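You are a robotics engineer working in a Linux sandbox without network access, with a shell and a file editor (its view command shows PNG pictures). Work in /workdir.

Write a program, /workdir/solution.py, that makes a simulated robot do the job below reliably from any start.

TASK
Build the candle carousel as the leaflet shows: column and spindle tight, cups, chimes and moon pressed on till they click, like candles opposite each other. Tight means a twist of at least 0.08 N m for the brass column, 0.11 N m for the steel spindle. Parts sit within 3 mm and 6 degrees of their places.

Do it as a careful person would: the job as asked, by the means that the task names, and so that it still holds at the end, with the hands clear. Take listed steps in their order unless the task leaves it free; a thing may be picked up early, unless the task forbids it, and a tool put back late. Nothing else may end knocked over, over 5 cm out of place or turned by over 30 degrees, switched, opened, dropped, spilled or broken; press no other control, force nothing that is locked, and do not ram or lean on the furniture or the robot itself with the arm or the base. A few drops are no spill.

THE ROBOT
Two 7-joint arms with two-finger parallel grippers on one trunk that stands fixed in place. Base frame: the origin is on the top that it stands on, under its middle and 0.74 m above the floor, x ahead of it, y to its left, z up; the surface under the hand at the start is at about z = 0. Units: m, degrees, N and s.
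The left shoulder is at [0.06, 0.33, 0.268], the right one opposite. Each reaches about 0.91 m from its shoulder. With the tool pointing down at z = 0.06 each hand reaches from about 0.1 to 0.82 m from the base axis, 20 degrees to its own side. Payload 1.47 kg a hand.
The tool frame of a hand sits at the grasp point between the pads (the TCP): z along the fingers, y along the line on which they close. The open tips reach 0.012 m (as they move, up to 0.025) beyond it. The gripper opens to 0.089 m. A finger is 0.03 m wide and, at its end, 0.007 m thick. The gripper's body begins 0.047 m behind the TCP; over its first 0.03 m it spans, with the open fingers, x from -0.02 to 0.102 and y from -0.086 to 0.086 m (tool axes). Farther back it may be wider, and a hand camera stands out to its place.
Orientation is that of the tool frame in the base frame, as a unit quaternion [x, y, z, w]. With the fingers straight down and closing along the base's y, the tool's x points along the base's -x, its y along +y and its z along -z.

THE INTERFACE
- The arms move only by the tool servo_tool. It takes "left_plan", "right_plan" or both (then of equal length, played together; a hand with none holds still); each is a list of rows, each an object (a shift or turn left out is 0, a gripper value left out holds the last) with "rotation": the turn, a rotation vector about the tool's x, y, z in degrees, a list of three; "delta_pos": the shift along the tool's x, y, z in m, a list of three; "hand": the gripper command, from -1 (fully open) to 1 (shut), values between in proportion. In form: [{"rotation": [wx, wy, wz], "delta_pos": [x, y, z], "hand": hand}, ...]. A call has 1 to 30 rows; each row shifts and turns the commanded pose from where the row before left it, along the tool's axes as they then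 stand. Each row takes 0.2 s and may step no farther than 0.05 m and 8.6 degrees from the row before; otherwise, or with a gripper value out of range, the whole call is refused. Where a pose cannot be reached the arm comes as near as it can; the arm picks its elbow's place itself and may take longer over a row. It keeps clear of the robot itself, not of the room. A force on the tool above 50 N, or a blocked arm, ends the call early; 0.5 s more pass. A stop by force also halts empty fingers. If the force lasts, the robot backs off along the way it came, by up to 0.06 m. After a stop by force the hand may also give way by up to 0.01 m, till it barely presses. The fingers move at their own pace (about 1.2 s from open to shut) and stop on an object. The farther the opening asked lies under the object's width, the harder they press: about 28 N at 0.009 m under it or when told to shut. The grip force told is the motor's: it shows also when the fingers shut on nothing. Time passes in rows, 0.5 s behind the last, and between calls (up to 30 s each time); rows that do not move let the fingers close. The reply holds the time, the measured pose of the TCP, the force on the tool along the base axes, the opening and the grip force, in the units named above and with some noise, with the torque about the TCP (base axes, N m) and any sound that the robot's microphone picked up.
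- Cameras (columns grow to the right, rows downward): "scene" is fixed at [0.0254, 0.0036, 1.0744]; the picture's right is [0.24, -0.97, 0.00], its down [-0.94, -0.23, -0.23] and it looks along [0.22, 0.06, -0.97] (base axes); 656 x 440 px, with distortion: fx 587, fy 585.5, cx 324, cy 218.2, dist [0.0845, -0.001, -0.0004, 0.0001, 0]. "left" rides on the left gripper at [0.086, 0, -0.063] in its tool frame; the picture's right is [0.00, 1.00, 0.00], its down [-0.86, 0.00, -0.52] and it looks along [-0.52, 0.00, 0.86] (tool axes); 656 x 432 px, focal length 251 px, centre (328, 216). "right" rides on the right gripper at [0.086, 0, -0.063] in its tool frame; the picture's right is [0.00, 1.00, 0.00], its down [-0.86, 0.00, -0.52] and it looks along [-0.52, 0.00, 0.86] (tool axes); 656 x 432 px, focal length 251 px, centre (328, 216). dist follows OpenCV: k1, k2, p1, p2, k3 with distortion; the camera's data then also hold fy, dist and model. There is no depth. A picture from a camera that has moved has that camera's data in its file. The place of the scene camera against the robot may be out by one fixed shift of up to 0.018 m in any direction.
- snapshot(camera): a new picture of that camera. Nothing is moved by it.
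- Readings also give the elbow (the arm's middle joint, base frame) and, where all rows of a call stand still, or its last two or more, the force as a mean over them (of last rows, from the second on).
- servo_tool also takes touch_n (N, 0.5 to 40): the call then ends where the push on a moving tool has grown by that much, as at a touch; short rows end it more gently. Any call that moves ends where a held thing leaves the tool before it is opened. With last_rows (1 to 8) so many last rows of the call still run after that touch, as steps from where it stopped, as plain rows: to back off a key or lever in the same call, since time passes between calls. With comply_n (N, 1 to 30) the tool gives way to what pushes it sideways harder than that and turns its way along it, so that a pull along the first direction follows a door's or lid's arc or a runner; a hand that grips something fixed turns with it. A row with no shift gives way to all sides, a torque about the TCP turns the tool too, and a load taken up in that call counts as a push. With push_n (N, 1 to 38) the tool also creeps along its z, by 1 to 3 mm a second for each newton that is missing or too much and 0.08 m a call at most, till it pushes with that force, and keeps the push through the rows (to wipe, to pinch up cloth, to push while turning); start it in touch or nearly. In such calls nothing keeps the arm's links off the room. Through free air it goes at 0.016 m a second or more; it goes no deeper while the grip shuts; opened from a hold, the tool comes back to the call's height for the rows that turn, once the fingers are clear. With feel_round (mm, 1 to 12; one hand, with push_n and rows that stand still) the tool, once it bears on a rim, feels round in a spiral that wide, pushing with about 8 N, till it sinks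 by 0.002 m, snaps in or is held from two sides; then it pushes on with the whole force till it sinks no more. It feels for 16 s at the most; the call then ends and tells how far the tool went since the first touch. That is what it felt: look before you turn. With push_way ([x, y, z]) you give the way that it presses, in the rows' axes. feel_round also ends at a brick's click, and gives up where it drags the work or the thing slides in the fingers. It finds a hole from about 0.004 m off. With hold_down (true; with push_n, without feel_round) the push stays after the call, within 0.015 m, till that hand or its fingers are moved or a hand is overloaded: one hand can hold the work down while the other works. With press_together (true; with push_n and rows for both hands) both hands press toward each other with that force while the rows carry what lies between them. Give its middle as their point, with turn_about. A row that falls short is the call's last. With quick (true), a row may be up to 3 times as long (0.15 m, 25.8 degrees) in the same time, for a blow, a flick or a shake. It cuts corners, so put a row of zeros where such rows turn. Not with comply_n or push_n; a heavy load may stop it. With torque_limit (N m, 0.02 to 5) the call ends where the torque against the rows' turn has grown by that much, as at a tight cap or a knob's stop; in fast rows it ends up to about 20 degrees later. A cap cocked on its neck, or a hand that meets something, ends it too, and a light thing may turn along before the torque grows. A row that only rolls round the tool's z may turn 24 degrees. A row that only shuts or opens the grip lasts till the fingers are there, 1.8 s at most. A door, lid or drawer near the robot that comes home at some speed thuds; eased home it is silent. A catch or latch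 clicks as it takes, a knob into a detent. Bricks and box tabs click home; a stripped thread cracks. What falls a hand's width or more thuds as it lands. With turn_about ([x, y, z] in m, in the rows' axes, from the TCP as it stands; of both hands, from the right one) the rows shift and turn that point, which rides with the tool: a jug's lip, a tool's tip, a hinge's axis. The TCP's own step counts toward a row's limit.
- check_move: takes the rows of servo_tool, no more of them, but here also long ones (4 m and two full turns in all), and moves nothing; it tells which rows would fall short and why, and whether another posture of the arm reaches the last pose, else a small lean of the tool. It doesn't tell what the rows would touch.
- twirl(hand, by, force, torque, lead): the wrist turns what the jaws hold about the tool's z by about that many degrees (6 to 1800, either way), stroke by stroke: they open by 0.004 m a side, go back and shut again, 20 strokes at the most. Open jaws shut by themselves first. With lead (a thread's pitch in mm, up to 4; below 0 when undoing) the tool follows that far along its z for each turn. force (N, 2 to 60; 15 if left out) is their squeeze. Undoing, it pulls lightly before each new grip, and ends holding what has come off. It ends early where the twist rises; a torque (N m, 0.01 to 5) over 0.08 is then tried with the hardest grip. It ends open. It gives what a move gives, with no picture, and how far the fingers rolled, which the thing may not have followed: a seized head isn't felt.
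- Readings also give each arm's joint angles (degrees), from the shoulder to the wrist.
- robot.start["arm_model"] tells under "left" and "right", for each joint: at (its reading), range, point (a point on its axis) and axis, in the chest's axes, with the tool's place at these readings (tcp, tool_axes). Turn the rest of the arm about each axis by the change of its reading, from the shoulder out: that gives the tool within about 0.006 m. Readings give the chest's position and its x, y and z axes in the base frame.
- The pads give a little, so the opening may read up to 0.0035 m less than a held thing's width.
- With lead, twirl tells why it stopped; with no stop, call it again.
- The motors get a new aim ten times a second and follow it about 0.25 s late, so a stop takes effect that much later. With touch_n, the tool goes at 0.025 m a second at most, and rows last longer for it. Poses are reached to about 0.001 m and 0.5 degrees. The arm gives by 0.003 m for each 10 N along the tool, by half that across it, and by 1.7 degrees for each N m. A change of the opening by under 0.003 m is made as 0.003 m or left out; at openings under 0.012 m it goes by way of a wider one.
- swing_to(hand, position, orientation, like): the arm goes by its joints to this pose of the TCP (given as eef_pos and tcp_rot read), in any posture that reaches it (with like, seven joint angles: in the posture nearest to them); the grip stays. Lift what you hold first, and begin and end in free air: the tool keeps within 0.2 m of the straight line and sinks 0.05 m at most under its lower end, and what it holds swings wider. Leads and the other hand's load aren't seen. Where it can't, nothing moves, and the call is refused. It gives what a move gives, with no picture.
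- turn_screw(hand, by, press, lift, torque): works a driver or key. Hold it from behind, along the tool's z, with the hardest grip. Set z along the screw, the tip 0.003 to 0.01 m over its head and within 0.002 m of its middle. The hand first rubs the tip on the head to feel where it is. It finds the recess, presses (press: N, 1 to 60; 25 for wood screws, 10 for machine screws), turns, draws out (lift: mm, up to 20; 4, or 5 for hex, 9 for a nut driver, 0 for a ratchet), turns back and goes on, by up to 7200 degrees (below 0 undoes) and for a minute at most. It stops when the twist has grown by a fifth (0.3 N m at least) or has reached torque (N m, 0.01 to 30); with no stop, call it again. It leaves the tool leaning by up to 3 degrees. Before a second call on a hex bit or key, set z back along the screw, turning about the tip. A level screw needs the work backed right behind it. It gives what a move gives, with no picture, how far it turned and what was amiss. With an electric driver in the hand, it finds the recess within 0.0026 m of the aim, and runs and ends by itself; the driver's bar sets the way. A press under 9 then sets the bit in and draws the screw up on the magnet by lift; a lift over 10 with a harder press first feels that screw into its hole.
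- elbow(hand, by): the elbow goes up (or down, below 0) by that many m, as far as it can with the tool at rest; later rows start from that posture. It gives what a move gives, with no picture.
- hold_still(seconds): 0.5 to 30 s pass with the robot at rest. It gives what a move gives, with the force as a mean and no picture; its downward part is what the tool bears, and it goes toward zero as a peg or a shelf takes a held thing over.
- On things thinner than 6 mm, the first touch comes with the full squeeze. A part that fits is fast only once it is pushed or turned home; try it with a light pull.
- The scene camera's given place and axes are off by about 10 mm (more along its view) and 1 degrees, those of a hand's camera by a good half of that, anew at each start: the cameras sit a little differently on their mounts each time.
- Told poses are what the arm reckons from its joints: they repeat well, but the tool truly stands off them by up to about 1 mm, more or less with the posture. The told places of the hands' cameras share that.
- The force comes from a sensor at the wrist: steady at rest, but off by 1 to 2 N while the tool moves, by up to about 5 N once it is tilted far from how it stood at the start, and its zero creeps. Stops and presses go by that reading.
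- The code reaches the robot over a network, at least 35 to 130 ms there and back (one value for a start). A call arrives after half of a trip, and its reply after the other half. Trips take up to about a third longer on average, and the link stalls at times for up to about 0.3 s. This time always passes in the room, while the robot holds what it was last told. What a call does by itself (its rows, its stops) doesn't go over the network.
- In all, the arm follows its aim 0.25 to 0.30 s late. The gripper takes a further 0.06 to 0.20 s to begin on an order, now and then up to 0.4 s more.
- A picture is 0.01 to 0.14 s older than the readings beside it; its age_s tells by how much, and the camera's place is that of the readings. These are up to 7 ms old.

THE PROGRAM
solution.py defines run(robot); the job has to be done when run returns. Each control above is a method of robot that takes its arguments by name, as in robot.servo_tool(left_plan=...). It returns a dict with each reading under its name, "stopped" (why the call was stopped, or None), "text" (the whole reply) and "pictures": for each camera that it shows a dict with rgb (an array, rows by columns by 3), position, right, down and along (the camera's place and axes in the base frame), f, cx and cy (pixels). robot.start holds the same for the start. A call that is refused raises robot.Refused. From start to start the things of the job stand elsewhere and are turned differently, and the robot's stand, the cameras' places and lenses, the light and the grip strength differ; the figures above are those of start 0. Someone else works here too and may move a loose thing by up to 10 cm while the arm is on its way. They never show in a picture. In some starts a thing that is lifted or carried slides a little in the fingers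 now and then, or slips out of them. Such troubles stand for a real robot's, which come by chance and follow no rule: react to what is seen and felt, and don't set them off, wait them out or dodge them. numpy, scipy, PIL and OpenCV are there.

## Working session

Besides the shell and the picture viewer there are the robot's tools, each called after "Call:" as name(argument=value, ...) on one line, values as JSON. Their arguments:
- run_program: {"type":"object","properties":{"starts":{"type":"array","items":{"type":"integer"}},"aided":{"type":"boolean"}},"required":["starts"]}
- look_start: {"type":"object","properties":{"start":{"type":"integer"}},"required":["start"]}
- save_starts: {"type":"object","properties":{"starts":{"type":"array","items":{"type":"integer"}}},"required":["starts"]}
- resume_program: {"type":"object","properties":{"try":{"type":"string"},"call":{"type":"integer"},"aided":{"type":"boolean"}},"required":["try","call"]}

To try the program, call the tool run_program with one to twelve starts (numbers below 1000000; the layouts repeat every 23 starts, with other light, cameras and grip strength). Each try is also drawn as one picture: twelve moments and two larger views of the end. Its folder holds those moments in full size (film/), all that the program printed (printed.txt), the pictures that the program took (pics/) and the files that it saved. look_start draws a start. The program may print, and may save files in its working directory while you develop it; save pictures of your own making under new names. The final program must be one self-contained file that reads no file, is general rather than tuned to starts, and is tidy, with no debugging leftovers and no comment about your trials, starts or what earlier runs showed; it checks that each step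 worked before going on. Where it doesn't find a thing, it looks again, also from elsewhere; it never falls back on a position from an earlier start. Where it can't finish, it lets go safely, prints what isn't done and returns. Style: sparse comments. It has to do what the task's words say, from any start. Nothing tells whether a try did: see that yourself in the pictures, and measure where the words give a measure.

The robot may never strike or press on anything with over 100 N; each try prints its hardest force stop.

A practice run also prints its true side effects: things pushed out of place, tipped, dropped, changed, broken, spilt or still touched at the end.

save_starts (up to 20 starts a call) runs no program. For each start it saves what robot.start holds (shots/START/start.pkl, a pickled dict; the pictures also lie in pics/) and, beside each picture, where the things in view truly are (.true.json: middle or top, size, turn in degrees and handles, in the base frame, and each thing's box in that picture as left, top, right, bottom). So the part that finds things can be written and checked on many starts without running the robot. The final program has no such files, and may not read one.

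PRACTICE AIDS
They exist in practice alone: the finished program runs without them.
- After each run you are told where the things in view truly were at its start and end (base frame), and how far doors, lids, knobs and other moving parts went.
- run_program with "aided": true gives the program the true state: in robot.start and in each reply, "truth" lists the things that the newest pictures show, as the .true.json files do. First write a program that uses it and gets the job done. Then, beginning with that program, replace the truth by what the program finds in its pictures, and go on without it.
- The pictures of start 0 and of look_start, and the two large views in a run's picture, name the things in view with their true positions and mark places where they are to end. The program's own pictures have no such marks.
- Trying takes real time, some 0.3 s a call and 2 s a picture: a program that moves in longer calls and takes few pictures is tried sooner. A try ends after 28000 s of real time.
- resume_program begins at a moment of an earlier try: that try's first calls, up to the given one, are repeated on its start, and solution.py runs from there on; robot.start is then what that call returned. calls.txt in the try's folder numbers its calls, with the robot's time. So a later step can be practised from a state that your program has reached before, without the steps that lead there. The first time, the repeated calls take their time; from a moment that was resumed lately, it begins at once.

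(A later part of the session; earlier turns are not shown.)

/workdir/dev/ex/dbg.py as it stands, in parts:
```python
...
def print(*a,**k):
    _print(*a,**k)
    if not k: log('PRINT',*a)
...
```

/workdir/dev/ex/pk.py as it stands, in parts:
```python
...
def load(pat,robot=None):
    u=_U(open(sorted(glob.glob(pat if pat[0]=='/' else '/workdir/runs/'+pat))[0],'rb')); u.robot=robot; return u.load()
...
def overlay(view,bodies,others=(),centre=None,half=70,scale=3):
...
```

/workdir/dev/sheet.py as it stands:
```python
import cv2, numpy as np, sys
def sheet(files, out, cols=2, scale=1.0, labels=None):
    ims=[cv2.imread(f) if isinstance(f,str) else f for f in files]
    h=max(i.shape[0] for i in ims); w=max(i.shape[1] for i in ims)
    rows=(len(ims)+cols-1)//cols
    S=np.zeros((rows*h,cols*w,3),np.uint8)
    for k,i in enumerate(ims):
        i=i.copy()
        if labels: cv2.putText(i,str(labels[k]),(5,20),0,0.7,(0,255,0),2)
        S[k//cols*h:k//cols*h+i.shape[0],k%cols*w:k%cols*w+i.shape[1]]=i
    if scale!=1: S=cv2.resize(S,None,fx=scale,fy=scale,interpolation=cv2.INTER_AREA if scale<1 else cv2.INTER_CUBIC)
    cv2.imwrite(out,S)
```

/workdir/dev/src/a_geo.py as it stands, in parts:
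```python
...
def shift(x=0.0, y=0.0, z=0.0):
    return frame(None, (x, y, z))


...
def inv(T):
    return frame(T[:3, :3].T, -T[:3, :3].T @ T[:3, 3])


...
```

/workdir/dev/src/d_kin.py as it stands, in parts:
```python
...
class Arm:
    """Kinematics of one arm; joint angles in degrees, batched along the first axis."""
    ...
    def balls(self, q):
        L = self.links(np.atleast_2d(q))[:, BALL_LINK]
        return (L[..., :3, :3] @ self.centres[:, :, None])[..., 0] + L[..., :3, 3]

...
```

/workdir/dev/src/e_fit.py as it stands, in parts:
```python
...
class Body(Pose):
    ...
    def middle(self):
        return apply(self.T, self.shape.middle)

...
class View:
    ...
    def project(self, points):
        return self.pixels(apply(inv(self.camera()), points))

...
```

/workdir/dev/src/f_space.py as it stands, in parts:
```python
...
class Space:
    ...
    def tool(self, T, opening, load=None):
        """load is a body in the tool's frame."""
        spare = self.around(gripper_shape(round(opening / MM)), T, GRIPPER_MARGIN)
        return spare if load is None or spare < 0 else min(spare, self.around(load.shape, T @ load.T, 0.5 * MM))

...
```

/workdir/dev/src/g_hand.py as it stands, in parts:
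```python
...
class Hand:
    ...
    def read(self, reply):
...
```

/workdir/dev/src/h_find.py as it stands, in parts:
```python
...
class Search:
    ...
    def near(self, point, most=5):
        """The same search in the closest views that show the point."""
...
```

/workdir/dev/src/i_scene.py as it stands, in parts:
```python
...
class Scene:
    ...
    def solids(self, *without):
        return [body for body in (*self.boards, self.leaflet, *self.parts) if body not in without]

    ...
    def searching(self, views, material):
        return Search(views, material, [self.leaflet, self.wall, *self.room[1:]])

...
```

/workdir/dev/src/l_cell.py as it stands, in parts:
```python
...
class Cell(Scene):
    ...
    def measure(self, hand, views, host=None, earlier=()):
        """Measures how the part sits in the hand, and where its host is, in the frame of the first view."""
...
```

```bash
cd /workdir; L=runs/026_start2/log.txt; n=$(grep -n '> fetch spindle' $L | head -1 | cut -d: -f1); tail -n +$n $L | head -75 | cut -c1-200; echo; grep -n TROUBLE $L | head -5; grep -B12 -A2 'was blocked' $L | head -40 | cut -c1-220
```

```text
#153 t259 > fetch spindle
#153 t259 > inspect spindle
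#154 t261   . swing r [ 300.1 -319.9  300.5] F [ 0.1 -0.7 -0.4] Mz -0.02 o 19.1 q [ -5 -49   5 144   4  85 148] off 1
#155 t263   . swing l [352.1 108.6 150.4] F [-0.1  0.  -0.1] Mz -0.01 o 27.9 q [-31 -32  65 143  35  58 160] off 1
#156 t264   . servo l [351.2 109.2 115.8] F [-0.3  0.1  0. ] Mz 0.00 o 27.9 
#157 t264   . snap left
#158 t265   . servo l [351.9 108.8 150.6] F [ 0.1 -0.2 -0.1] Mz -0.01 o 27.9 
#159 t270   . swing l [303.3 113.2 154.1] F [-0.1  0.7 -0.4] Mz -0.06 o 27.9 q [ 65  -9   0 144 -39  70 -44] off 1
#160 t271   . servo l [303.6 112.9 122.5] F [ 0.1  0.4 -0.5] Mz -0.03 o 27.9 
#161 t271   . snap left
#161 t271 < inspect 2 views m0.72 -> [317.1 129.1 8.8] y-64.7 t0.3 m0.65 moved [-0.0 -0.4 2.6 | -0.5 0.1 -0.0]  
#161 t271 > pick left spindle
#162 t272   . servo l [303.5 113.6 154.3] F [ 0.1  0.7 -0.4] Mz -0.05 o 27.9 
#163 t273   . swing l [303.1 113.9 225. ] F [-0.2  0.7 -0.3] Mz -0.07 o 27.9 q [ 64 -17   2 139 -36  80 -51] off 1
#164 t275   . swing l [317.7 129.4 158.4] F [-0.1  0.   0. ] Mz 0.00 o 27.9 q [ 28 -23   9 152   5  51 -91] off 1
#165 t276   . servo l [316.6 129.8  81.9] F [-0.2  0.2  0.1] Mz 0.00 o 27.9 
#166 t276   . snap left
#166 t276 > approach left spindle
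#167 t277   . servo l [317.  129.3  77.2] F [-0.2  0.1  0. ] Mz -0.01 o 27.9 
#168 t278   . servo l [316.7 129.4  52. ] F [-0.1  0.2 -0.1] Mz 0.00 o 27.9 
#169 t280   . servo l [317.1 129.3  51.4] F [-0.1  0.1 -0.1] Mz 0.00 o 16.0 
#170 t281   . servo l [317.2 128.3  69.4] F [-0.1  0.2 -0.8] Mz 0.00 o 16.0 
#171 t283   . servo l [316.9 129.4 158. ] F [ 0.   0.3 -0.9] Mz -0.01 o 16.0 
#172 t283   . snap left
#172 t283 > measure left
#172 t283 < measure 0.78 slid [-1.2 2.3 -1.3 | 0.2 -0.2 -0.2] 
#172 t283 < pick grasp [ 0.  0. 29.] w16.1 fam (0, 1) lean 0 
#172 t283 < fetch left cpu 1.0
#172 t283 > place left
#172 t283 > bring left
#173 t285   . swing l [334.2 -82.9 171.9] F [-0.2  0.2 -0.6] Mz 0.00 o 16.0 q [ 54   8   2 116   0  55 -80] off 3
#174 t285   . snap left
#174 t285 > check_carousel
#174 t285 < check_carousel True [335.4 -81.0 0.4] y13.3 t0.1 0.90/1.00 
#174 t285 > measure left bar
#174 t285 < measure 0.77 slid [-1.7 2.9 -2.4 | -1.3 -0.8 -0.2] host [335.6 -80.9 89.9] y103.6 t0.1 0.77 
#175 t286   . servo l [332.4 -84.5 165. ] F [-0.1  0.2 -0.8] Mz 0.00 o 16.0 
#176 t286   . snap left
#176 t286 > measure left bar
#176 t286 < measure 0.79 slid [-1.8 3.0 -3.0 | -2.2 -1.2 -0.2] host [335.5 -81.0 90.1] y103.6 t0.1 0.78 
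#176 t286 > insert left bar
#177 t287   . servo l [331.7 -85.  162.8] F [ 0.1  0.1 -0.7] Mz 0.00 o 16.0 
#178 t289   . servo l [331.6 -85.3 155.8] F [-0.2  0.2  0.1] Mz 0.00 o 16.0  !! stopped in row 8 (left hand): TOUCH; 
#178 t289 < insert True left [-0.  -0.6  5.7] 
#178 t289 > screw left spindle
#179 t290   . servo l [331.6 -85.3 155.7] F [-0.1  0.1 -0.1] Mz 0.00 o 24.8  !! heard: thud
#180 t292   . servo l [335.6 -80.7 155.6] F [-0.1  0.2 -0.1] Mz 0.00 o 24.8 
#181 t295   . servo l [335.5 -80.6 155.8] F [ 0.1  0.2 -0.1] Mz 0.00 o 24.8 
#182 t296   . servo l [335.5 -80.7 155.8] F [-0.   0.1  0. ] Mz -0.01 o 0.0 
#183 t297   . servo l [335.5 -80.7 155.7] F [-0.   0.1  0. ] Mz 0.00 o 26.0 
#183 t297 < screw TROUBLE the spindle didn't get tight
#183 t297 < place TROUBLE the spindle didn't get tight
#183 t297 PRINT spindle: the spindle didn't get tight; trying again
#183 t297 > recover
#184 t298   . servo l [335.7 -80.8 171.3] F [ 0.  -0.7 -0.4] Mz 0.00 o 26.0 
#185 t299   . swing l [335.9 -80.  242.4] F [ 0.1  0.  -0.1] Mz 0.00 o 26.0 q [ 70   4 -14 110   1  66 149] off 1
#186 t301   . swing l [299.5 320.7 299.6] F [-0.4  0.1  0. ] Mz -0.01 o 26.0 q [  3 -48   0 144   0  84 152] off 0
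#186 t301 > search
#186 t301 < search [] 
#186 t301 > fetch spindle
#186 t301 > inspect spindle
#187 t303   . swing r [356.9 -49.4 219.6] F [ 0.7 -0.1  0. ] Mz 0.00 o 19.1 q [-12 -18  51 130  16  63 154] off 0
#188 t303   . snap right
#189 t306   . swing r [357.7 -96.2 224.4] F [ 0.9 -0.7  1. ] Mz -0.03 o 19.1 q [  8   1  11 121  30  87  43] off 12
#190 t306   . snap right
#190 t306 < inspect 2 views m0.65 GONE 
#190 t306 > search
#190 t306 > identify
#190 t306 < identify 2 views, missing [] cpu 4.1
#190 t306 > inspect spindle
#191 t314   . swing r [ 300.  -320.4  299.8] F [0.1 0.2 0.2] Mz -0.01 o 19.1 q [ -5 -49   5 144   4  85 148] off 1
#192 t320   . swing l [287.4 211.6 150.5] F [0.  0.2 0. ] Mz 0.00 o 26.0 q [  14  -40   14  164   11   56 -123] off 0
#193 t321   . servo l [288.  211.5 124.3] F [0.  0.2 0. ] Mz 0.00 o 26.0 
#194 t321   . snap left
#195 t322   . servo l [287.3 211.9 150.2] F [ 0.1  0.  -0.1] Mz -0.01 o 26.0 

283:#183 t297 < screw TROUBLE the spindle didn't get tight
284:#183 t297 < place TROUBLE the spindle didn't get tight
651:#503 t946 < fetch TROUBLE no spindle was found
1169:#947 t1837 < fetch TROUBLE no spindle was found
1491:#1234 t2444 < fetch TROUBLE no spindle was found
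#2160 t4327   . servo l [454.3 203.1 129.8] F [-0.4  0.7 -0.1] Mz 0.05 o 88.8 
#2161 t4327   . snap left
#2162 t4328   . servo l [455.1 202.9 141.8] F [-0.4  0.8 -0.5] Mz 0.03 o 88.8 
#2163 t4330   . swing l [454.7 201.9 212.4] F [-0.4  1.  -0.6] Mz 0.03 o 88.8 q [ 27 -14  -1 138 -24  52 -96] off 0
#2164 t4332   . swing l [462.3 176.  144.3] F [-1.1  0.9 -1.5] Mz 0.02 o 88.8 q [ 31  26   0  99 -19  91 -24] off 0
#2165 t4332   . servo l [462.  175.5 126.8] F [-0.7  0.9 -1.3] Mz 0.05 o 88.8 
#2166 t4332   . snap left
#2166 t4332 < inspect 2 views m0.48 GONE 
#2167 t4334   . servo l [462.3 175.9 144. ] F [-1.5  1.1 -1.6] Mz -0.01 o 88.8 
#2168 t4337   . swing l [115.8  74.6 252.8] F [-0.4  0.6 -0.3] Mz 0.08 o 88.8 q [  24  -59   37  147   31   86 -156] off 3
#2169 t4338   . swing l [116.1  74.1 173.6] F [-0.5  0.6 -0.3] Mz 0.09 o 88.8 q [  28  -56   45  158   38   73 -156] off 4
#2170 t4338   . snap left
#2171 t4341   . swing l [194.  113.1 306.6] F [-0.3  0.5  0.5] Mz 0.09 o 88.8 q [  22  -73   28  153   24   77 -152] off 12 !! the left forearm leant on something, up to 58 N | stops so far: 1 | stopped (left hand): the 
#2171 t4341 < search TROUBLE the left hand was stopped: stopped (left hand): the arm was blocked; the commanded pose is now the measured one
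#2171 t4341 PRINT Giving up: the left hand was stopped: stopped (left hand): the arm was blocked; the commanded pose is now the measured one. Not fitted: spindle, chime, chime, cup, cup, cup, cup, purple candle, purple c
#2171 t4341 > recover
#2172 t4348   . swing l [300.2 320.  300. ] F [-0.4  0.7 -0.2] Mz 0.08 o 88.8 q [ -5 -49   5 144   4  85 148] off 1 !! stops so far: 1
```

```bash
cd /workdir; grep -v '  \. ' runs/026_start7/log.txt | grep -v ' > ' | cut -c1-170 | sed -n 5,200p
```

```text
#44 t104 keys servo_tool ['stopped', 'text', 'time', 'left_eef_pos', 'left_tcp_rot', 'left_contact_force', 'left_moment', 'left_opening', 'left_gripper_force', 'left_join
#51 t113 < inspect 2 views m0.53 -> [270.3 260.9 8.0] y-106.8 t1.4 m0.58 moved [-0.3 0.3 1.5 | 0.6 -0.1 -13.4]  
#62 t128 < identify 4 views, missing ['vane'] cpu 5.7
#83 t166 < identify 9 views, missing ['vane'] cpu 7.2
#106 t209 < identify 9 views, missing [] cpu 6.1
#119 t234 < inspect 2 views m0.46 GONE cpu 1.1
#154 t312 < identify 14 views, missing ['vane'] cpu 7.3
#187 t399 < identify 14 views, missing [] cpu 5.8
#201 t428 < inspect 2 views m0.63 -> [52.1 -226.1 2.7] y60.2 t89.9 m0.62 moved [-0.4 0.3 0.6 | 0.3 -0.1 1.5] TRUE d[-0.8  0.6 -1.5] y70.0 t90 cpu 1.5
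#201 t428 < search [] cpu 77.9
#201 t428 < survey wall 0.658 missing []
      base [286.8 82.4 -0.3] y85.8 t0.0 m0.00 TRUE d[-0.2  0.4  0.3] y-94.0 t0
      cup [204.5 341.1 17.2] y140.9 t0.5 m0.70 TRUE d[-0.5  0.  -1.1] y-90.0 t0
      cup [274.3 341.2 17.3] y-106.0 t0.7 m0.72 TRUE d[-0.7  0.  -1. ] y-90.0 t0
      hub [362.7 -152.7 18.2] y-77.2 t0.3 m0.73 TRUE d[-0.3  0.2 -0.2] y157.0 t0
      column [379.4 261.4 6.5] y149.4 t0.1 m0.69 
      moon [451.1 -192.4 26.1] y-86.1 t96.1 m0.70 
      cup [344.4 341.3 17.1] y25.6 t1.0 m0.66 TRUE d[-0.7  0.  -1.1] y-90.0 t0
      cup [414.5 341.4 16.0] y13.0 t0.3 m0.66 TRUE d[-0.5  0.3 -2.2] y-90.0 t0
      chime [264.9 -118.6 17.3] y-109.5 t1.4 m0.90 
      chime [289.9 -178.6 17.1] y166.6 t1.1 m0.87 
      purple candle [204.2 416.0 2.8] y166.6 t0.3 m0.80 TRUE d[-0.6 -0.2  5.5] y-90.0 t0
      purple candle [344.3 415.9 2.8] y135.0 t0.1 m0.82 TRUE d[-0.6 -0.1  5.5] y-90.0 t0
      bar [179.1 -81.8 15.1] y-55.6 t20.2 m0.78 TRUE d[-0.1  0.3 -0.6] y-54.0 t21
      vane [141.9 -182.7 12.3] y-1.9 t30.1 m0.74 TRUE d[ 0.   0.4 -1. ] y-2.0 t29
      vane [310.2 -238.4 20.1] y-90.2 t2.2 m0.77 TRUE d[0.2 0.3 5.5] y-90.0 t3
      vane [368.4 -238.4 19.8] y-90.3 t1.7 m0.79 TRUE d[0.2 0.3 5.3] y-90.0 t3
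      vane [425.5 -238.4 19.8] y-89.6 t3.3 m0.77 TRUE d[-0.   0.3  5.3] y-90.0 t3
      white candle [413.7 415.6 2.9] y129.3 t0.5 m0.75 TRUE d[-0.9 -0.1  5.5] y-90.0 t0
      spindle [270.3 260.9 8.0] y-106.8 t1.4 m0.58 
      white candle [318.7 505.3 27.8] y8.4 t94.9 m0.67 TRUE d[ 57.4  41.7 -30.4] y-90.0 t0
      vane [52.1 -226.1 2.7] y60.2 t89.9 m0.62 TRUE d[-0.8  0.6 -1.5] y70.0 t90 cpu 82.3
#209 t442 < inspect 2 views m0.69 -> [379.4 261.4 8.0] y148.0 t0.3 m0.60 moved [0.1 -0.1 1.6 | 0.1 0.5 -1.5] TRUE d[-0.8  0.6  4.3] y-90.0 t0 
#220 t456 < measure 0.77 slid [-0.4 -1.7 -0.9 | -0.3 0.4 -0.1] 
#220 t456 < pick grasp [ 0.  0. 62.] w17.7 fam (0, -1) lean 1 
#220 t456 < fetch left cpu 1.0
#222 t458 < check_carousel True [287.0 83.0 -0.3] y85.7 t0.0 0.80/1.00 
#222 t458 < measure 0.83 slid [-0.4 -1.7 -1.1 | 0.1 0.5 -0.2] host [287.0 82.9 -0.2] y85.7 t0.0 0.80 
#224 t460 < measure 0.83 slid [-0.4 -1.9 -1.3 | 0.2 0.4 -0.2] host [286.9 83.6 -0.4] y85.7 t0.2 0.81 
#226 t465 < insert True left [0.4 1.4 2.6] 
#271 t546 < sits True [286.8 83.6 13.6] y85.7 t0.2 0.54 TRUE d[ 0.8  1.4 -1.1] y-92.0 t0 
#281 t563 < inspect 2 views m0.78 -> [179.2 -82.3 15.3] y-55.6 t20.1 m0.66 moved [0.5 -0.1 -0.0 | 0.2 -0.0 -0.1] TRUE d[ 0.1 -0.2 -0.4] y-54.0 t21 
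#294 t581 < measure 0.76 slid [-0.7 0.0 0.8 | 0.0 0.2 0.0] 
#294 t581 < pick grasp [0.  0.  7.5] w17.6 fam (0, 1) lean 20 
#294 t581 < fetch right cpu 1.4
#296 t583 < check_carousel True [286.4 81.3 -0.2] y86.1 t0.2 0.89/1.00 
#296 t583 < measure 0.73 slid [-0.9 -0.0 0.9 | -0.2 0.5 -0.0] host [286.4 81.4 14.0] y86.2 t0.3 0.89 
#298 t584 < measure 0.73 slid [-1.1 -0.1 1.1 | -0.6 0.7 -0.0] host [286.3 81.6 13.9] y86.2 t0.3 0.86 
#306 t598 < insert True left [0.3 0.5 0.9] 
#310 t601 < sits True [286.3 81.1 88.8] y-93.9 t0.2 0.65 TRUE d[-0.7 -1.  -1.4] y-94.0 t0 
#318 t614 < inspect 2 views m0.58 -> [269.3 261.3 8.0] y-106.8 t0.3 m0.56 moved [-0.0 -1.0 0.1 | -1.6 0.4 -0.0]  
#328 t627 < measure 0.68 slid [-2.2 0.5 -0.0 | 0.5 2.0 0.2] 
#328 t627 < pick grasp [ 0.  0. 29.] w16.1 fam (0, -1) lean 0 
#328 t627 < fetch left 
#330 t629 < check_carousel True [286.1 83.2 -0.2] y86.2 t0.2 0.83/1.00 
#330 t629 < measure 0.62 slid [-3.0 0.6 -1.1 | 0.2 1.4 0.4] host [286.7 82.8 88.5] y-93.7 t0.1 0.68 
#332 t630 < measure 0.62 slid [-2.4 0.1 -0.8 | -0.2 0.7 0.5] host [286.9 82.5 88.3] y-93.8 t0.1 0.71 
#334 t634 < insert True left [0.2 0.6 7.1] 
#403 t764 < sits True [286.0 82.9 103.1] y-93.8 t0.2 0.50  
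#412 t778 < inspect 2 views m0.90 -> [265.0 -119.3 17.2] y-109.5 t1.0 m0.75 moved [0.7 0.4 -0.1 | 0.4 -1.3 0.0]  
#423 t791 < measure 0.92 slid [-0.5 -1.0 -0.4 | -0.1 -0.1 0.1] 
#423 t791 < pick grasp [ 0.  0. 22.] w12.3 fam (0, -1) lean 1 
#423 t791 < fetch right cpu 1.3
#425 t793 < check_carousel True [286.3 81.9 -0.2] y86.1 t0.2 0.88/0.92 
#425 t793 < measure 0.83 slid [-0.4 -0.9 -0.5 | 0.0 -0.1 0.1] host [286.4 81.5 88.7] y-94.5 t0.2 0.69 
#427 t795 < measure 0.88 slid [-0.4 -0.4 -0.4 | 0.9 -0.2 0.1] host [285.8 81.0 88.2] y-94.6 t0.1 0.75 
#444 t818 < insert True left [0.8 0.  0.9] 
#448 t822 < sits False [283.0 40.8 95.4] y-94.6 t0.2 0.68  
#455 t835 < check_carousel True [286.3 82.9 0.2] y86.2 t0.2 0.69/3.00 
#455 t835 < sits True [283.0 41.8 95.8] y-94.5 t0.2 0.43  
#463 t847 < inspect 2 views m0.87 -> [290.0 -179.3 17.2] y166.6 t0.8 m0.75 moved [-0.3 0.6 0.2 | 0.9 0.0 0.0]  
#473 t860 < measure 0.94 slid [0.7 -0.3 -0.4 | -0.1 -1.0 0.0] 
#473 t860 < pick grasp [ 0.  0. 22.] w12.3 fam (0, -1) lean 1 
#473 t860 < fetch right 
#475 t862 < check_carousel True [286.3 82.0 0.2] y86.2 t0.2 0.91/1.00 
#475 t862 < measure 0.93 slid [0.6 -0.2 -0.3 | -0.1 -1.0 0.0] host [286.4 81.8 89.2] y-94.4 t0.2 0.72 
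#477 t864 < measure 0.78 slid [0.4 0.1 -0.4 | 1.3 -0.1 0.0] host [286.2 81.6 89.1] y-94.3 t0.2 0.65 
#495 t889 < insert True left [-0.4  0.4 -0.4] 
#499 t892 < sits True [289.3 122.7 96.0] y-94.3 t0.2 0.73  
#499 t892 PRINT ERR ZeroDivisionError('division by zero') [('run', 2271), ('run', 2138), ('build', 2123), ('<lambda>', 2268)]
#499 t892 PRINT end: unfitted 15 calls 499 t 892 wall 995 cpu 92
```

View /workdir/runs/026_start2/film.png

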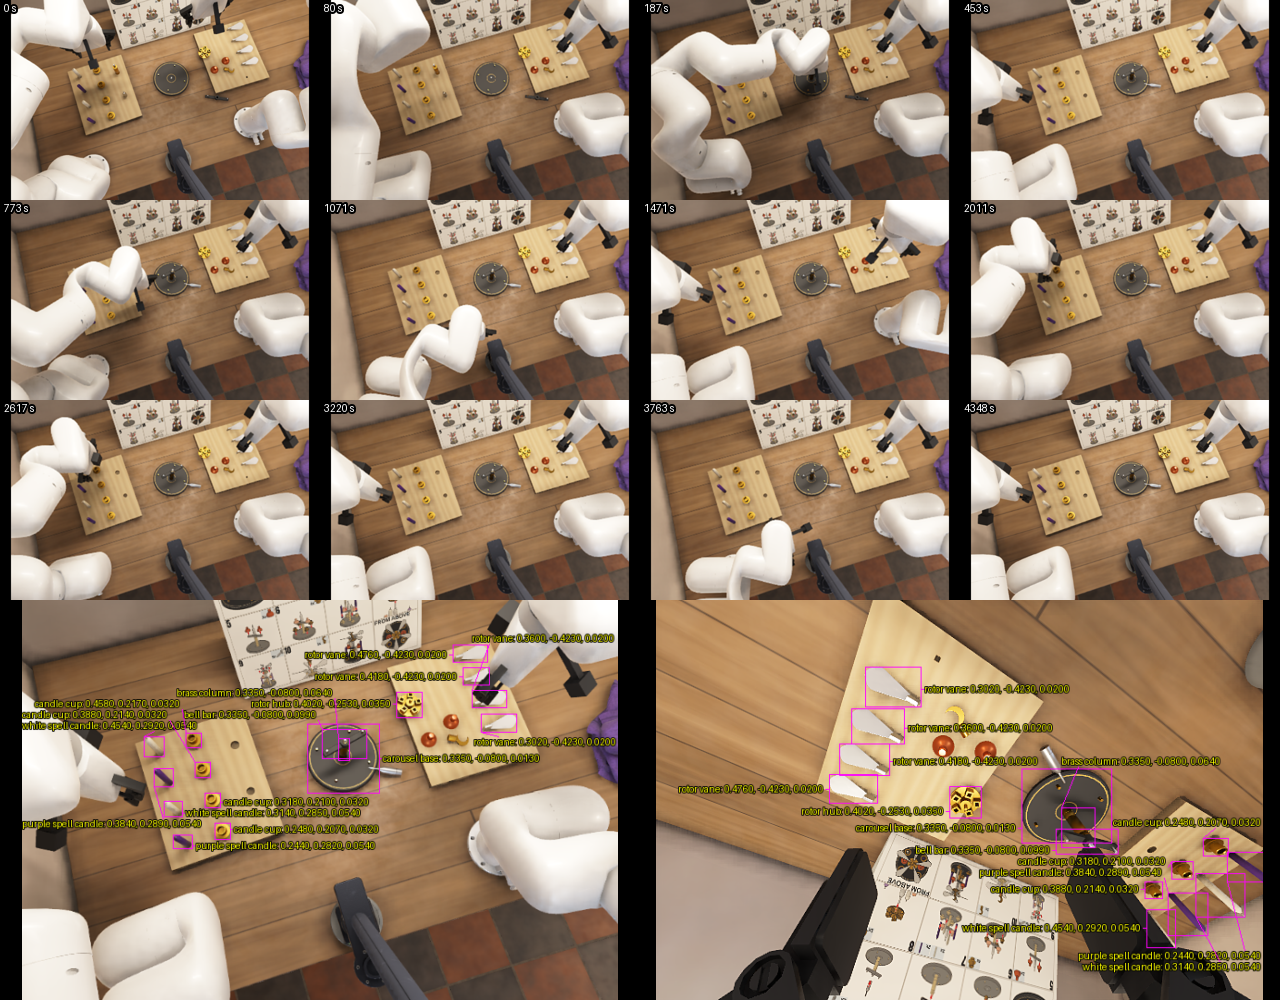

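```bash
cd /workdir; cat runs/026*/log.txt | grep -o 'swing.*off [0-9]*' | awk '{print $NF}' | sort -n | uniq -c | tr '\n' ';'; echo; cat runs/026*/log.txt | grep 'swing.*off [0-9][0-9]' | sed 's/F \[.*q \[/q [/' | cut -c1-110 | awk 'NR%3==0' | head -30; grep -c REFUSED runs/026*/log.txt; cat runs/026*/log.txt | grep REFUSED | cut -d' ' -f5- | sed 's/it found no way there; nothing moved//' | awk 'NR%3==0' | head -20
```

```text
    334 0;    628 1;    199 2;    105 3;     58 4;     22 5;      7 6;      5 7;      2 8;      4 9;      3 10;      1 11;      2 12;      1 13;      1 14;      1 57;      1 186;      1 228;
#522 t987   . swing l [ 244.2 -152.2  670.9] q [  71    3  -29   68 -113  -58  113] off 186
#1169 t2300   . swing l [468.6 239.8 137.1] q [  44   -3  -31  136   -2   46 -166] off 11
#1909 t3797   . swing l [468.8 239.7 137.2] q [  41   -3  -29  136   -2   46 -166] off 14
runs/026_start10/log.txt:3
runs/026_start2/log.txt:4
runs/026_start7/log.txt:0
right  [ 33. -17.  13. 147.   5.  50.  75.] from [ 51. -25. -11. 151.  81.  -3.  -4.]
right  [ 49. -27.  -8. 152.  83.  -3.  54.] from [ 60. -32. -18. 155. 123. -29.  23.]
```

```bash
cd /workdir; grep -h -B3 -A2 -E 'off (57|186|228)' runs/026*/log.txt | sed 's/F \[.*Mz [-0-9.]*//' | cut -c1-190; python3 - <<'E'
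exec(open('/workdir/dev/lib.py').read())
s=pickle.load(open('/workdir/shots/2/start.pkl','rb'))
a=Arm(s['arm_model']['left'],shift(*s['chest position']))
b=a.balls(np.array([[22,-73,28,153,24,77,-152.]]))[0]
print((b[14:30]*1000).round().astype(int).tolist())
E
grep -h -E 'off ([6-9]|1[0-9])( |$)' runs/026*/log.txt | sed 's/F \[.*Mz [-0-9.]*//' | cut -c1-120 | head -30
```

```text
#519 t975   . snap left
#520 t979   . swing l [310.1 202.7 640.4]  o 88.8 q [ 14 -15  28  63 -27 125 -25] off 1
#521 t981   . swing l [255.7 -66.4 613.3]  o 88.8 q [ 36 -19  15  84  19  81 -49] off 0
#522 t987   . swing l [ 244.2 -152.2  670.9]  o 88.8 q [  71    3  -29   68 -113  -58  113] off 186
#523 t989   . swing l [203.9 -82.5 871. ]  o 88.8 q [ 22  -5  23  87 -43 -60  61] off 57
#524 t991   . swing l [409.1  22.2 812.1]  o 88.8 q [ 82 -14 -23 108  22 -54  -2] off 4
#525 t993   . swing l [447.2  65.5 459.2]  o 88.8 q [ 87 -21 -20 129  91 -51 -60] off 5
--
#1686 t3350   . swing l [229.  208.8 184.5]  o 88.8 q [  5 -63  27 165  24  76 -28] off 2
#1687 t3350   . snap left
#1688 t3353   . swing l [360.1 133.6 509.1]  o 88.8 q [ -9 -16  31  83   9 110 -16] off 1
#1689 t3358   . swing l [ 313.3 -136.6  596.5]  o 88.8 q [-30  29 111  76 174 -39 176] off 228
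#1690 t3364   . swing l [257.3  24.2 265.3]  o 88.8 q [ 97 -30 -16 144 131 -37 -89] off 1
#1691 t3365   . swing l [ 98.7 166.8 184.7]  o 88.8 q [ 111  -30  -23  150  166  -59 -111] off 0
[[-118, 402, 326], [-154, 408, 363], [-197, 407, 398], [-178, 438, 416], [-162, 465, 432], [-144, 431, 458], [-139, 388, 473], [-150, 338, 480], [-120, 312, 482], [-87, 289, 487], [-54, 267, 492], [-16, 271, 497], [29, 283, 502], [67, 269, 508], [90, 240, 512], [68, 207, 510]]
#169 t287   . swing l [301.5 -73.5 171.2]  o 16.0 q [ 52   4   7 122  -1  54 -62] off 7
#189 t306   . swing r [357.7 -96.2 224.4]  o 19.1 q [  8   1  11 121  30  87  43] off 12
#208 t345   . swing l [194.5  88.7 175.4]  o 26.0 q [127 -15 -42 140 -33  87 -25] off 6
#360 t649   . swing l [277.4  70.5 144.1]  o 88.8 q [ 55   8  10 124 -22  83 -24] off 6
#437 t804   . swing l [468.4 239.6 137.5]  o 88.8 q [  53   -3  -40  136   -3   47 -166] off 10
#573 t1100   . swing l [426.   55.1 137.5]  o 88.8 q [ 34   5   3 127   0  48  97] off 9
#580 t1112   . swing l [468.9 240.1 137.1]  o 88.8 q [  44   -3  -32  136   -2   46 -166] off 10
#704 t1374   . swing l [468.9 239.9 137.5]  o 88.8 q [  46   -3  -33  136   -2   47 -166] off 9
#737 t1436   . swing r [392.9   4.8 137.4]  o 88.8 q [ 64   8 -19 124   3  49 150] off 7
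#831 t1587   . swing l [313.6 167.  144.2]  o 88.8 q [ 48  -6   6 142 -30  74 -35] off 7
#1032 t2005   . swing l [468.6 240.3 136.9]  o 88.8 q [  46   -3  -34  136   -2   47 -166] off 9
#1169 t2300   . swing l [468.6 239.8 137.1]  o 88.8 q [  44   -3  -31  136   -2   46 -166] off 11
#1252 t2478   . swing l [403.4 -80.9 434.1]  o 88.8 q [ 72 -21 -11 136  57  -9   5] off 9
#1291 t2558   . swing l [487.9 202.1 137.3]  o 88.8 q [  -7    3   24  130   -2   48 -156] off 7
#1321 t2610   . swing l [387.  176.5 206.9]  o 88.8 q [  58   -3  -18  125  -23   82 -143] off 8
#1436 t2855   . swing l [400.5 113.8 136.9]  o 88.8 q [  37   -5   -4  139   -1   46 -120] off 6
#1466 t2910   . swing l [468.2 240.1 137.5]  o 88.8 q [  48   -3  -35  136   -2   47 -165] off 7
#1608 t3190   . swing l [468.8 239.8 137.4]  o 88.8 q [  42   -3  -30  136   -2   47 -166] off 13
#1852 t3692   . swing l [335.3 140.7 144.5]  o 88.8 q [  9   1   6 134  30  76  34] off 6
#1909 t3797   . swing l [468.8 239.7 137.2]  o 88.8 q [  41   -3  -29  136   -2   46 -166] off 14
#1929 t3842   . swing r [ 473.2 -218.1  143.7]  o 88.8 q [ 23   7  11 128 -44  66 -47] off 6
#1965 t3928   . swing l [257.   73.6 144.4]  o 88.8 q [ 65  -3   8 138 -32  74 -36] off 8
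#2044 t4082   . swing l [468.6 240.  137.3]  o 88.8 q [  44   -3  -32  136   -2   47 -166] off 10
#2171 t4341   . swing l [194.  113.1 306.6]  o 88.8 q [  22  -73   28  153   24   77 -152] off 12 !! the left forearm le
#137 t278   . swing l [425.6  55.2 137.4]  o 88.8 q [ 37   5   0 127   0  48  97] off 6
#295 t583   . swing r [286.9  82.2 153.5]  o 17.3 q [ 61   5   1 123   0  51 -24] off 6
```

```bash
cd /workdir; cat > dev/ev.py <<'E'
exec(open('/workdir/dev/lib.py').read())
exec(open('/workdir/dev/ex/pk.py').read())
def out(ims,cols=4): sheet(ims,'/workdir/dev/v/a.png',cols=cols)
E
python3 - <<'E'
exec(open('/workdir/dev/ev.py').read())
ims=[]
for f in ('026_start2/ev/0172_measure.pkl','026_start2/ev/0176_measure.pkl','026_start10/ev/0172_measure.pkl','026_start7/ev/0332_measure.pkl'):
    c,a,k=load(f); h=a[0]; v=a[1][0]; p=h.held
    nominal=Body(p.shape,h.tool@inv(h.grasp.T)); im=overlay(v,[nominal],c.solids(p),half=60,scale=4)
    c.measure(*a); ims+=[im,overlay(v,[p]+list(a[2:3]),c.solids(),centre=v.project(nominal.middle()),half=60,scale=4)]
out(ims)
E
grep -h -A3 'insert left bar' runs/026*/log.txt | grep TOUCH | cut -c1-90;  grep -h -A3 'approach left spindle' runs/026*/log.txt | grep 'o 1[56]' | cut -c1-90
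```

```text
#174 t293   . servo l [302.1 -76.7 155. ] F [0.4 0.3 0.2] Mz 0.01 o 16.0  !! stopped in ro
#178 t289   . servo l [331.6 -85.3 155.8] F [-0.2  0.2  0.1] Mz 0.00 o 16.0  !! stopped in
#334 t634   . servo l [286.   81.8 153.9] F [-0.5  0.6  0.6] Mz -0.01 o 15.6  !! stopped i
#165 t282   . servo l [316.4 116.   50.7] F [ 0.2 -0.  -0.1] Mz 0.01 o 16.0 
#169 t280   . servo l [317.1 129.3  51.4] F [-0.1  0.1 -0.1] Mz 0.00 o 16.0 
#325 t624   . servo l [269.4 260.4  50.2] F [-0.4  0.2  0.4] Mz -0.01 o 15.6 
```

View /workdir/dev/v/a.png

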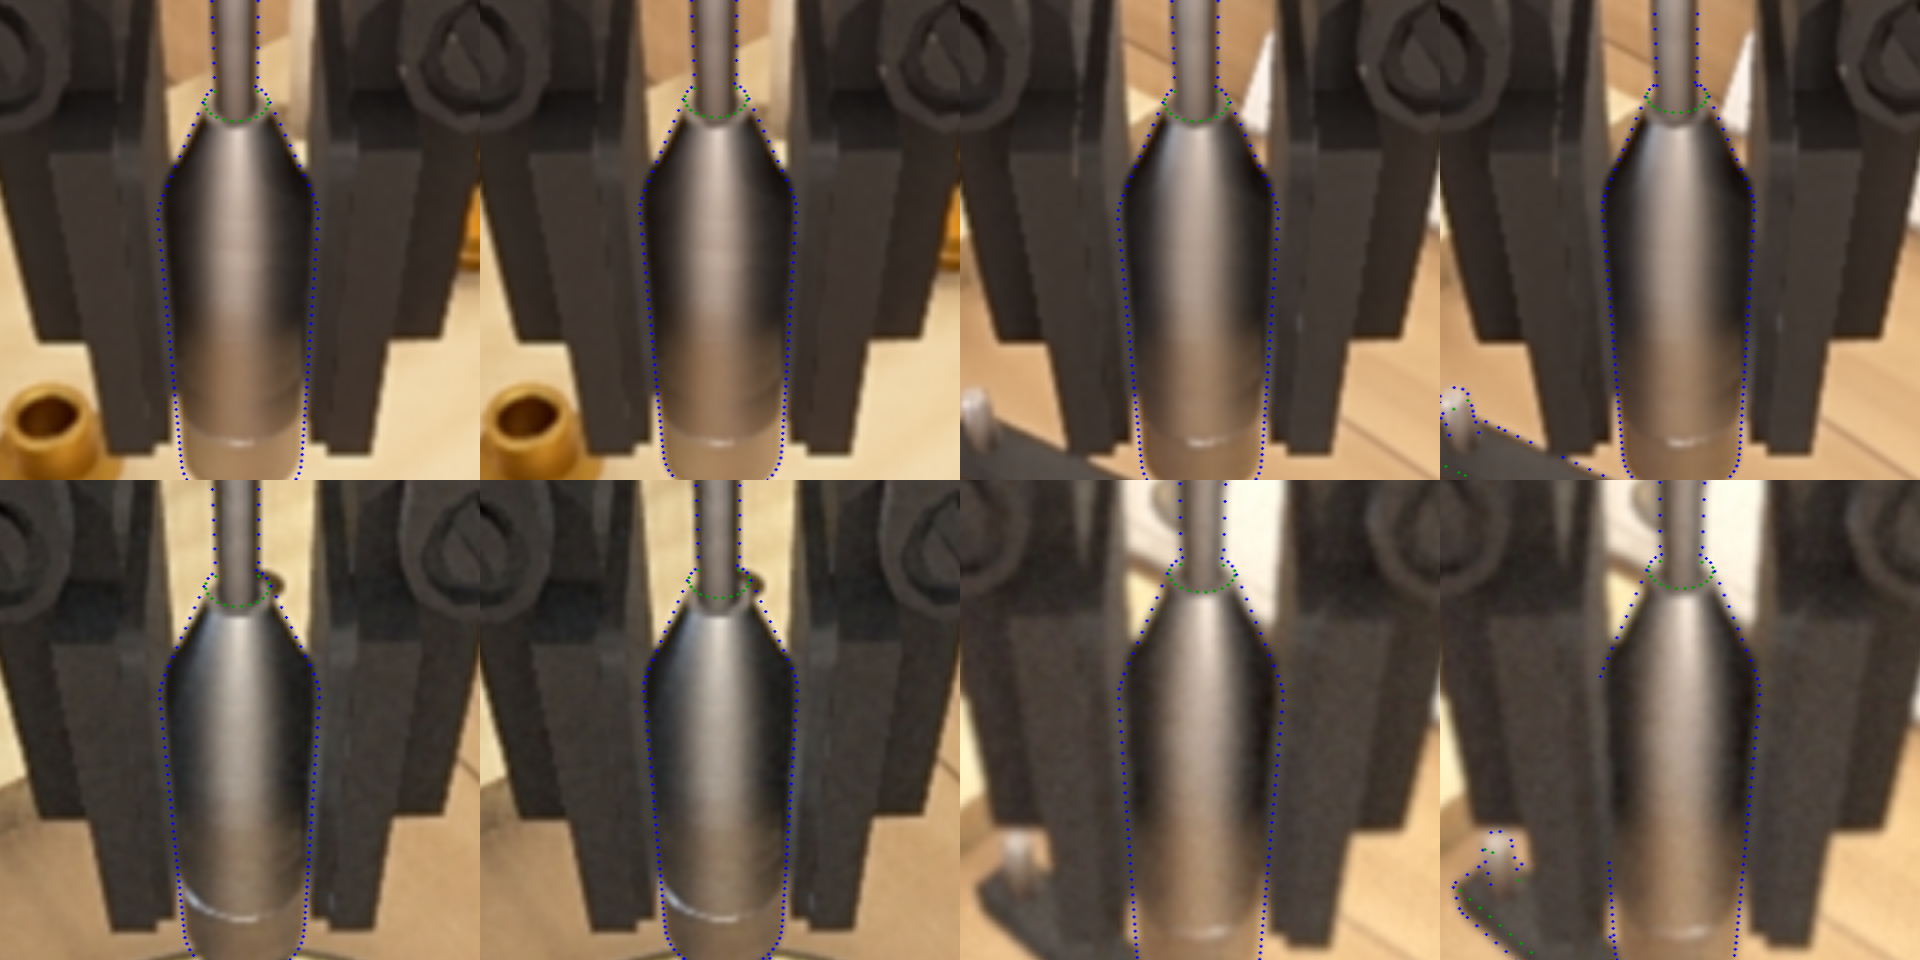

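```bash
cd /workdir; ls runs/026_start7/ev | head -20 | tr '\n' ' '; python3 - <<'E'
exec(open('/workdir/dev/ev.py').read())
ims=[]
c,a,k=load('026_start7/ev/*_identify.pkl'); V=a[0]
c2,_,_=load('026_start7/ev/0201_fetch.pkl')
for at in ((0.276,0.416,0.05),(0.37,0.5,0.02),(0.064,-0.195,0.01)):
    at=np.array(at); vs=c.searching(V,'pale').near(at).views
    print(len(vs))
    for v in (vs+vs[-1:]*5)[:5]: ims.append(overlay(v,c2.parts,c.boards,centre=v.project(at),half=64,scale=3))
out(ims,5)
E
```

```text
0042_identify.pkl 0042_locate_fixtures.pkl 0062_identify.pkl 0083_identify.pkl 0106_identify.pkl 0154_identify.pkl 0187_identify.pkl 0201_fetch.pkl 0209_pick.pkl 0220_measure.pkl 0220_place.pkl 0222_check_carousel.pkl 0222_measure.pkl 0224_insert.pkl 0224_measure.pkl 0271_fetch.pkl 0271_sits.pkl 0281_pick.pkl 0294_measure.pkl 0294_place.pkl 5
3
5
```

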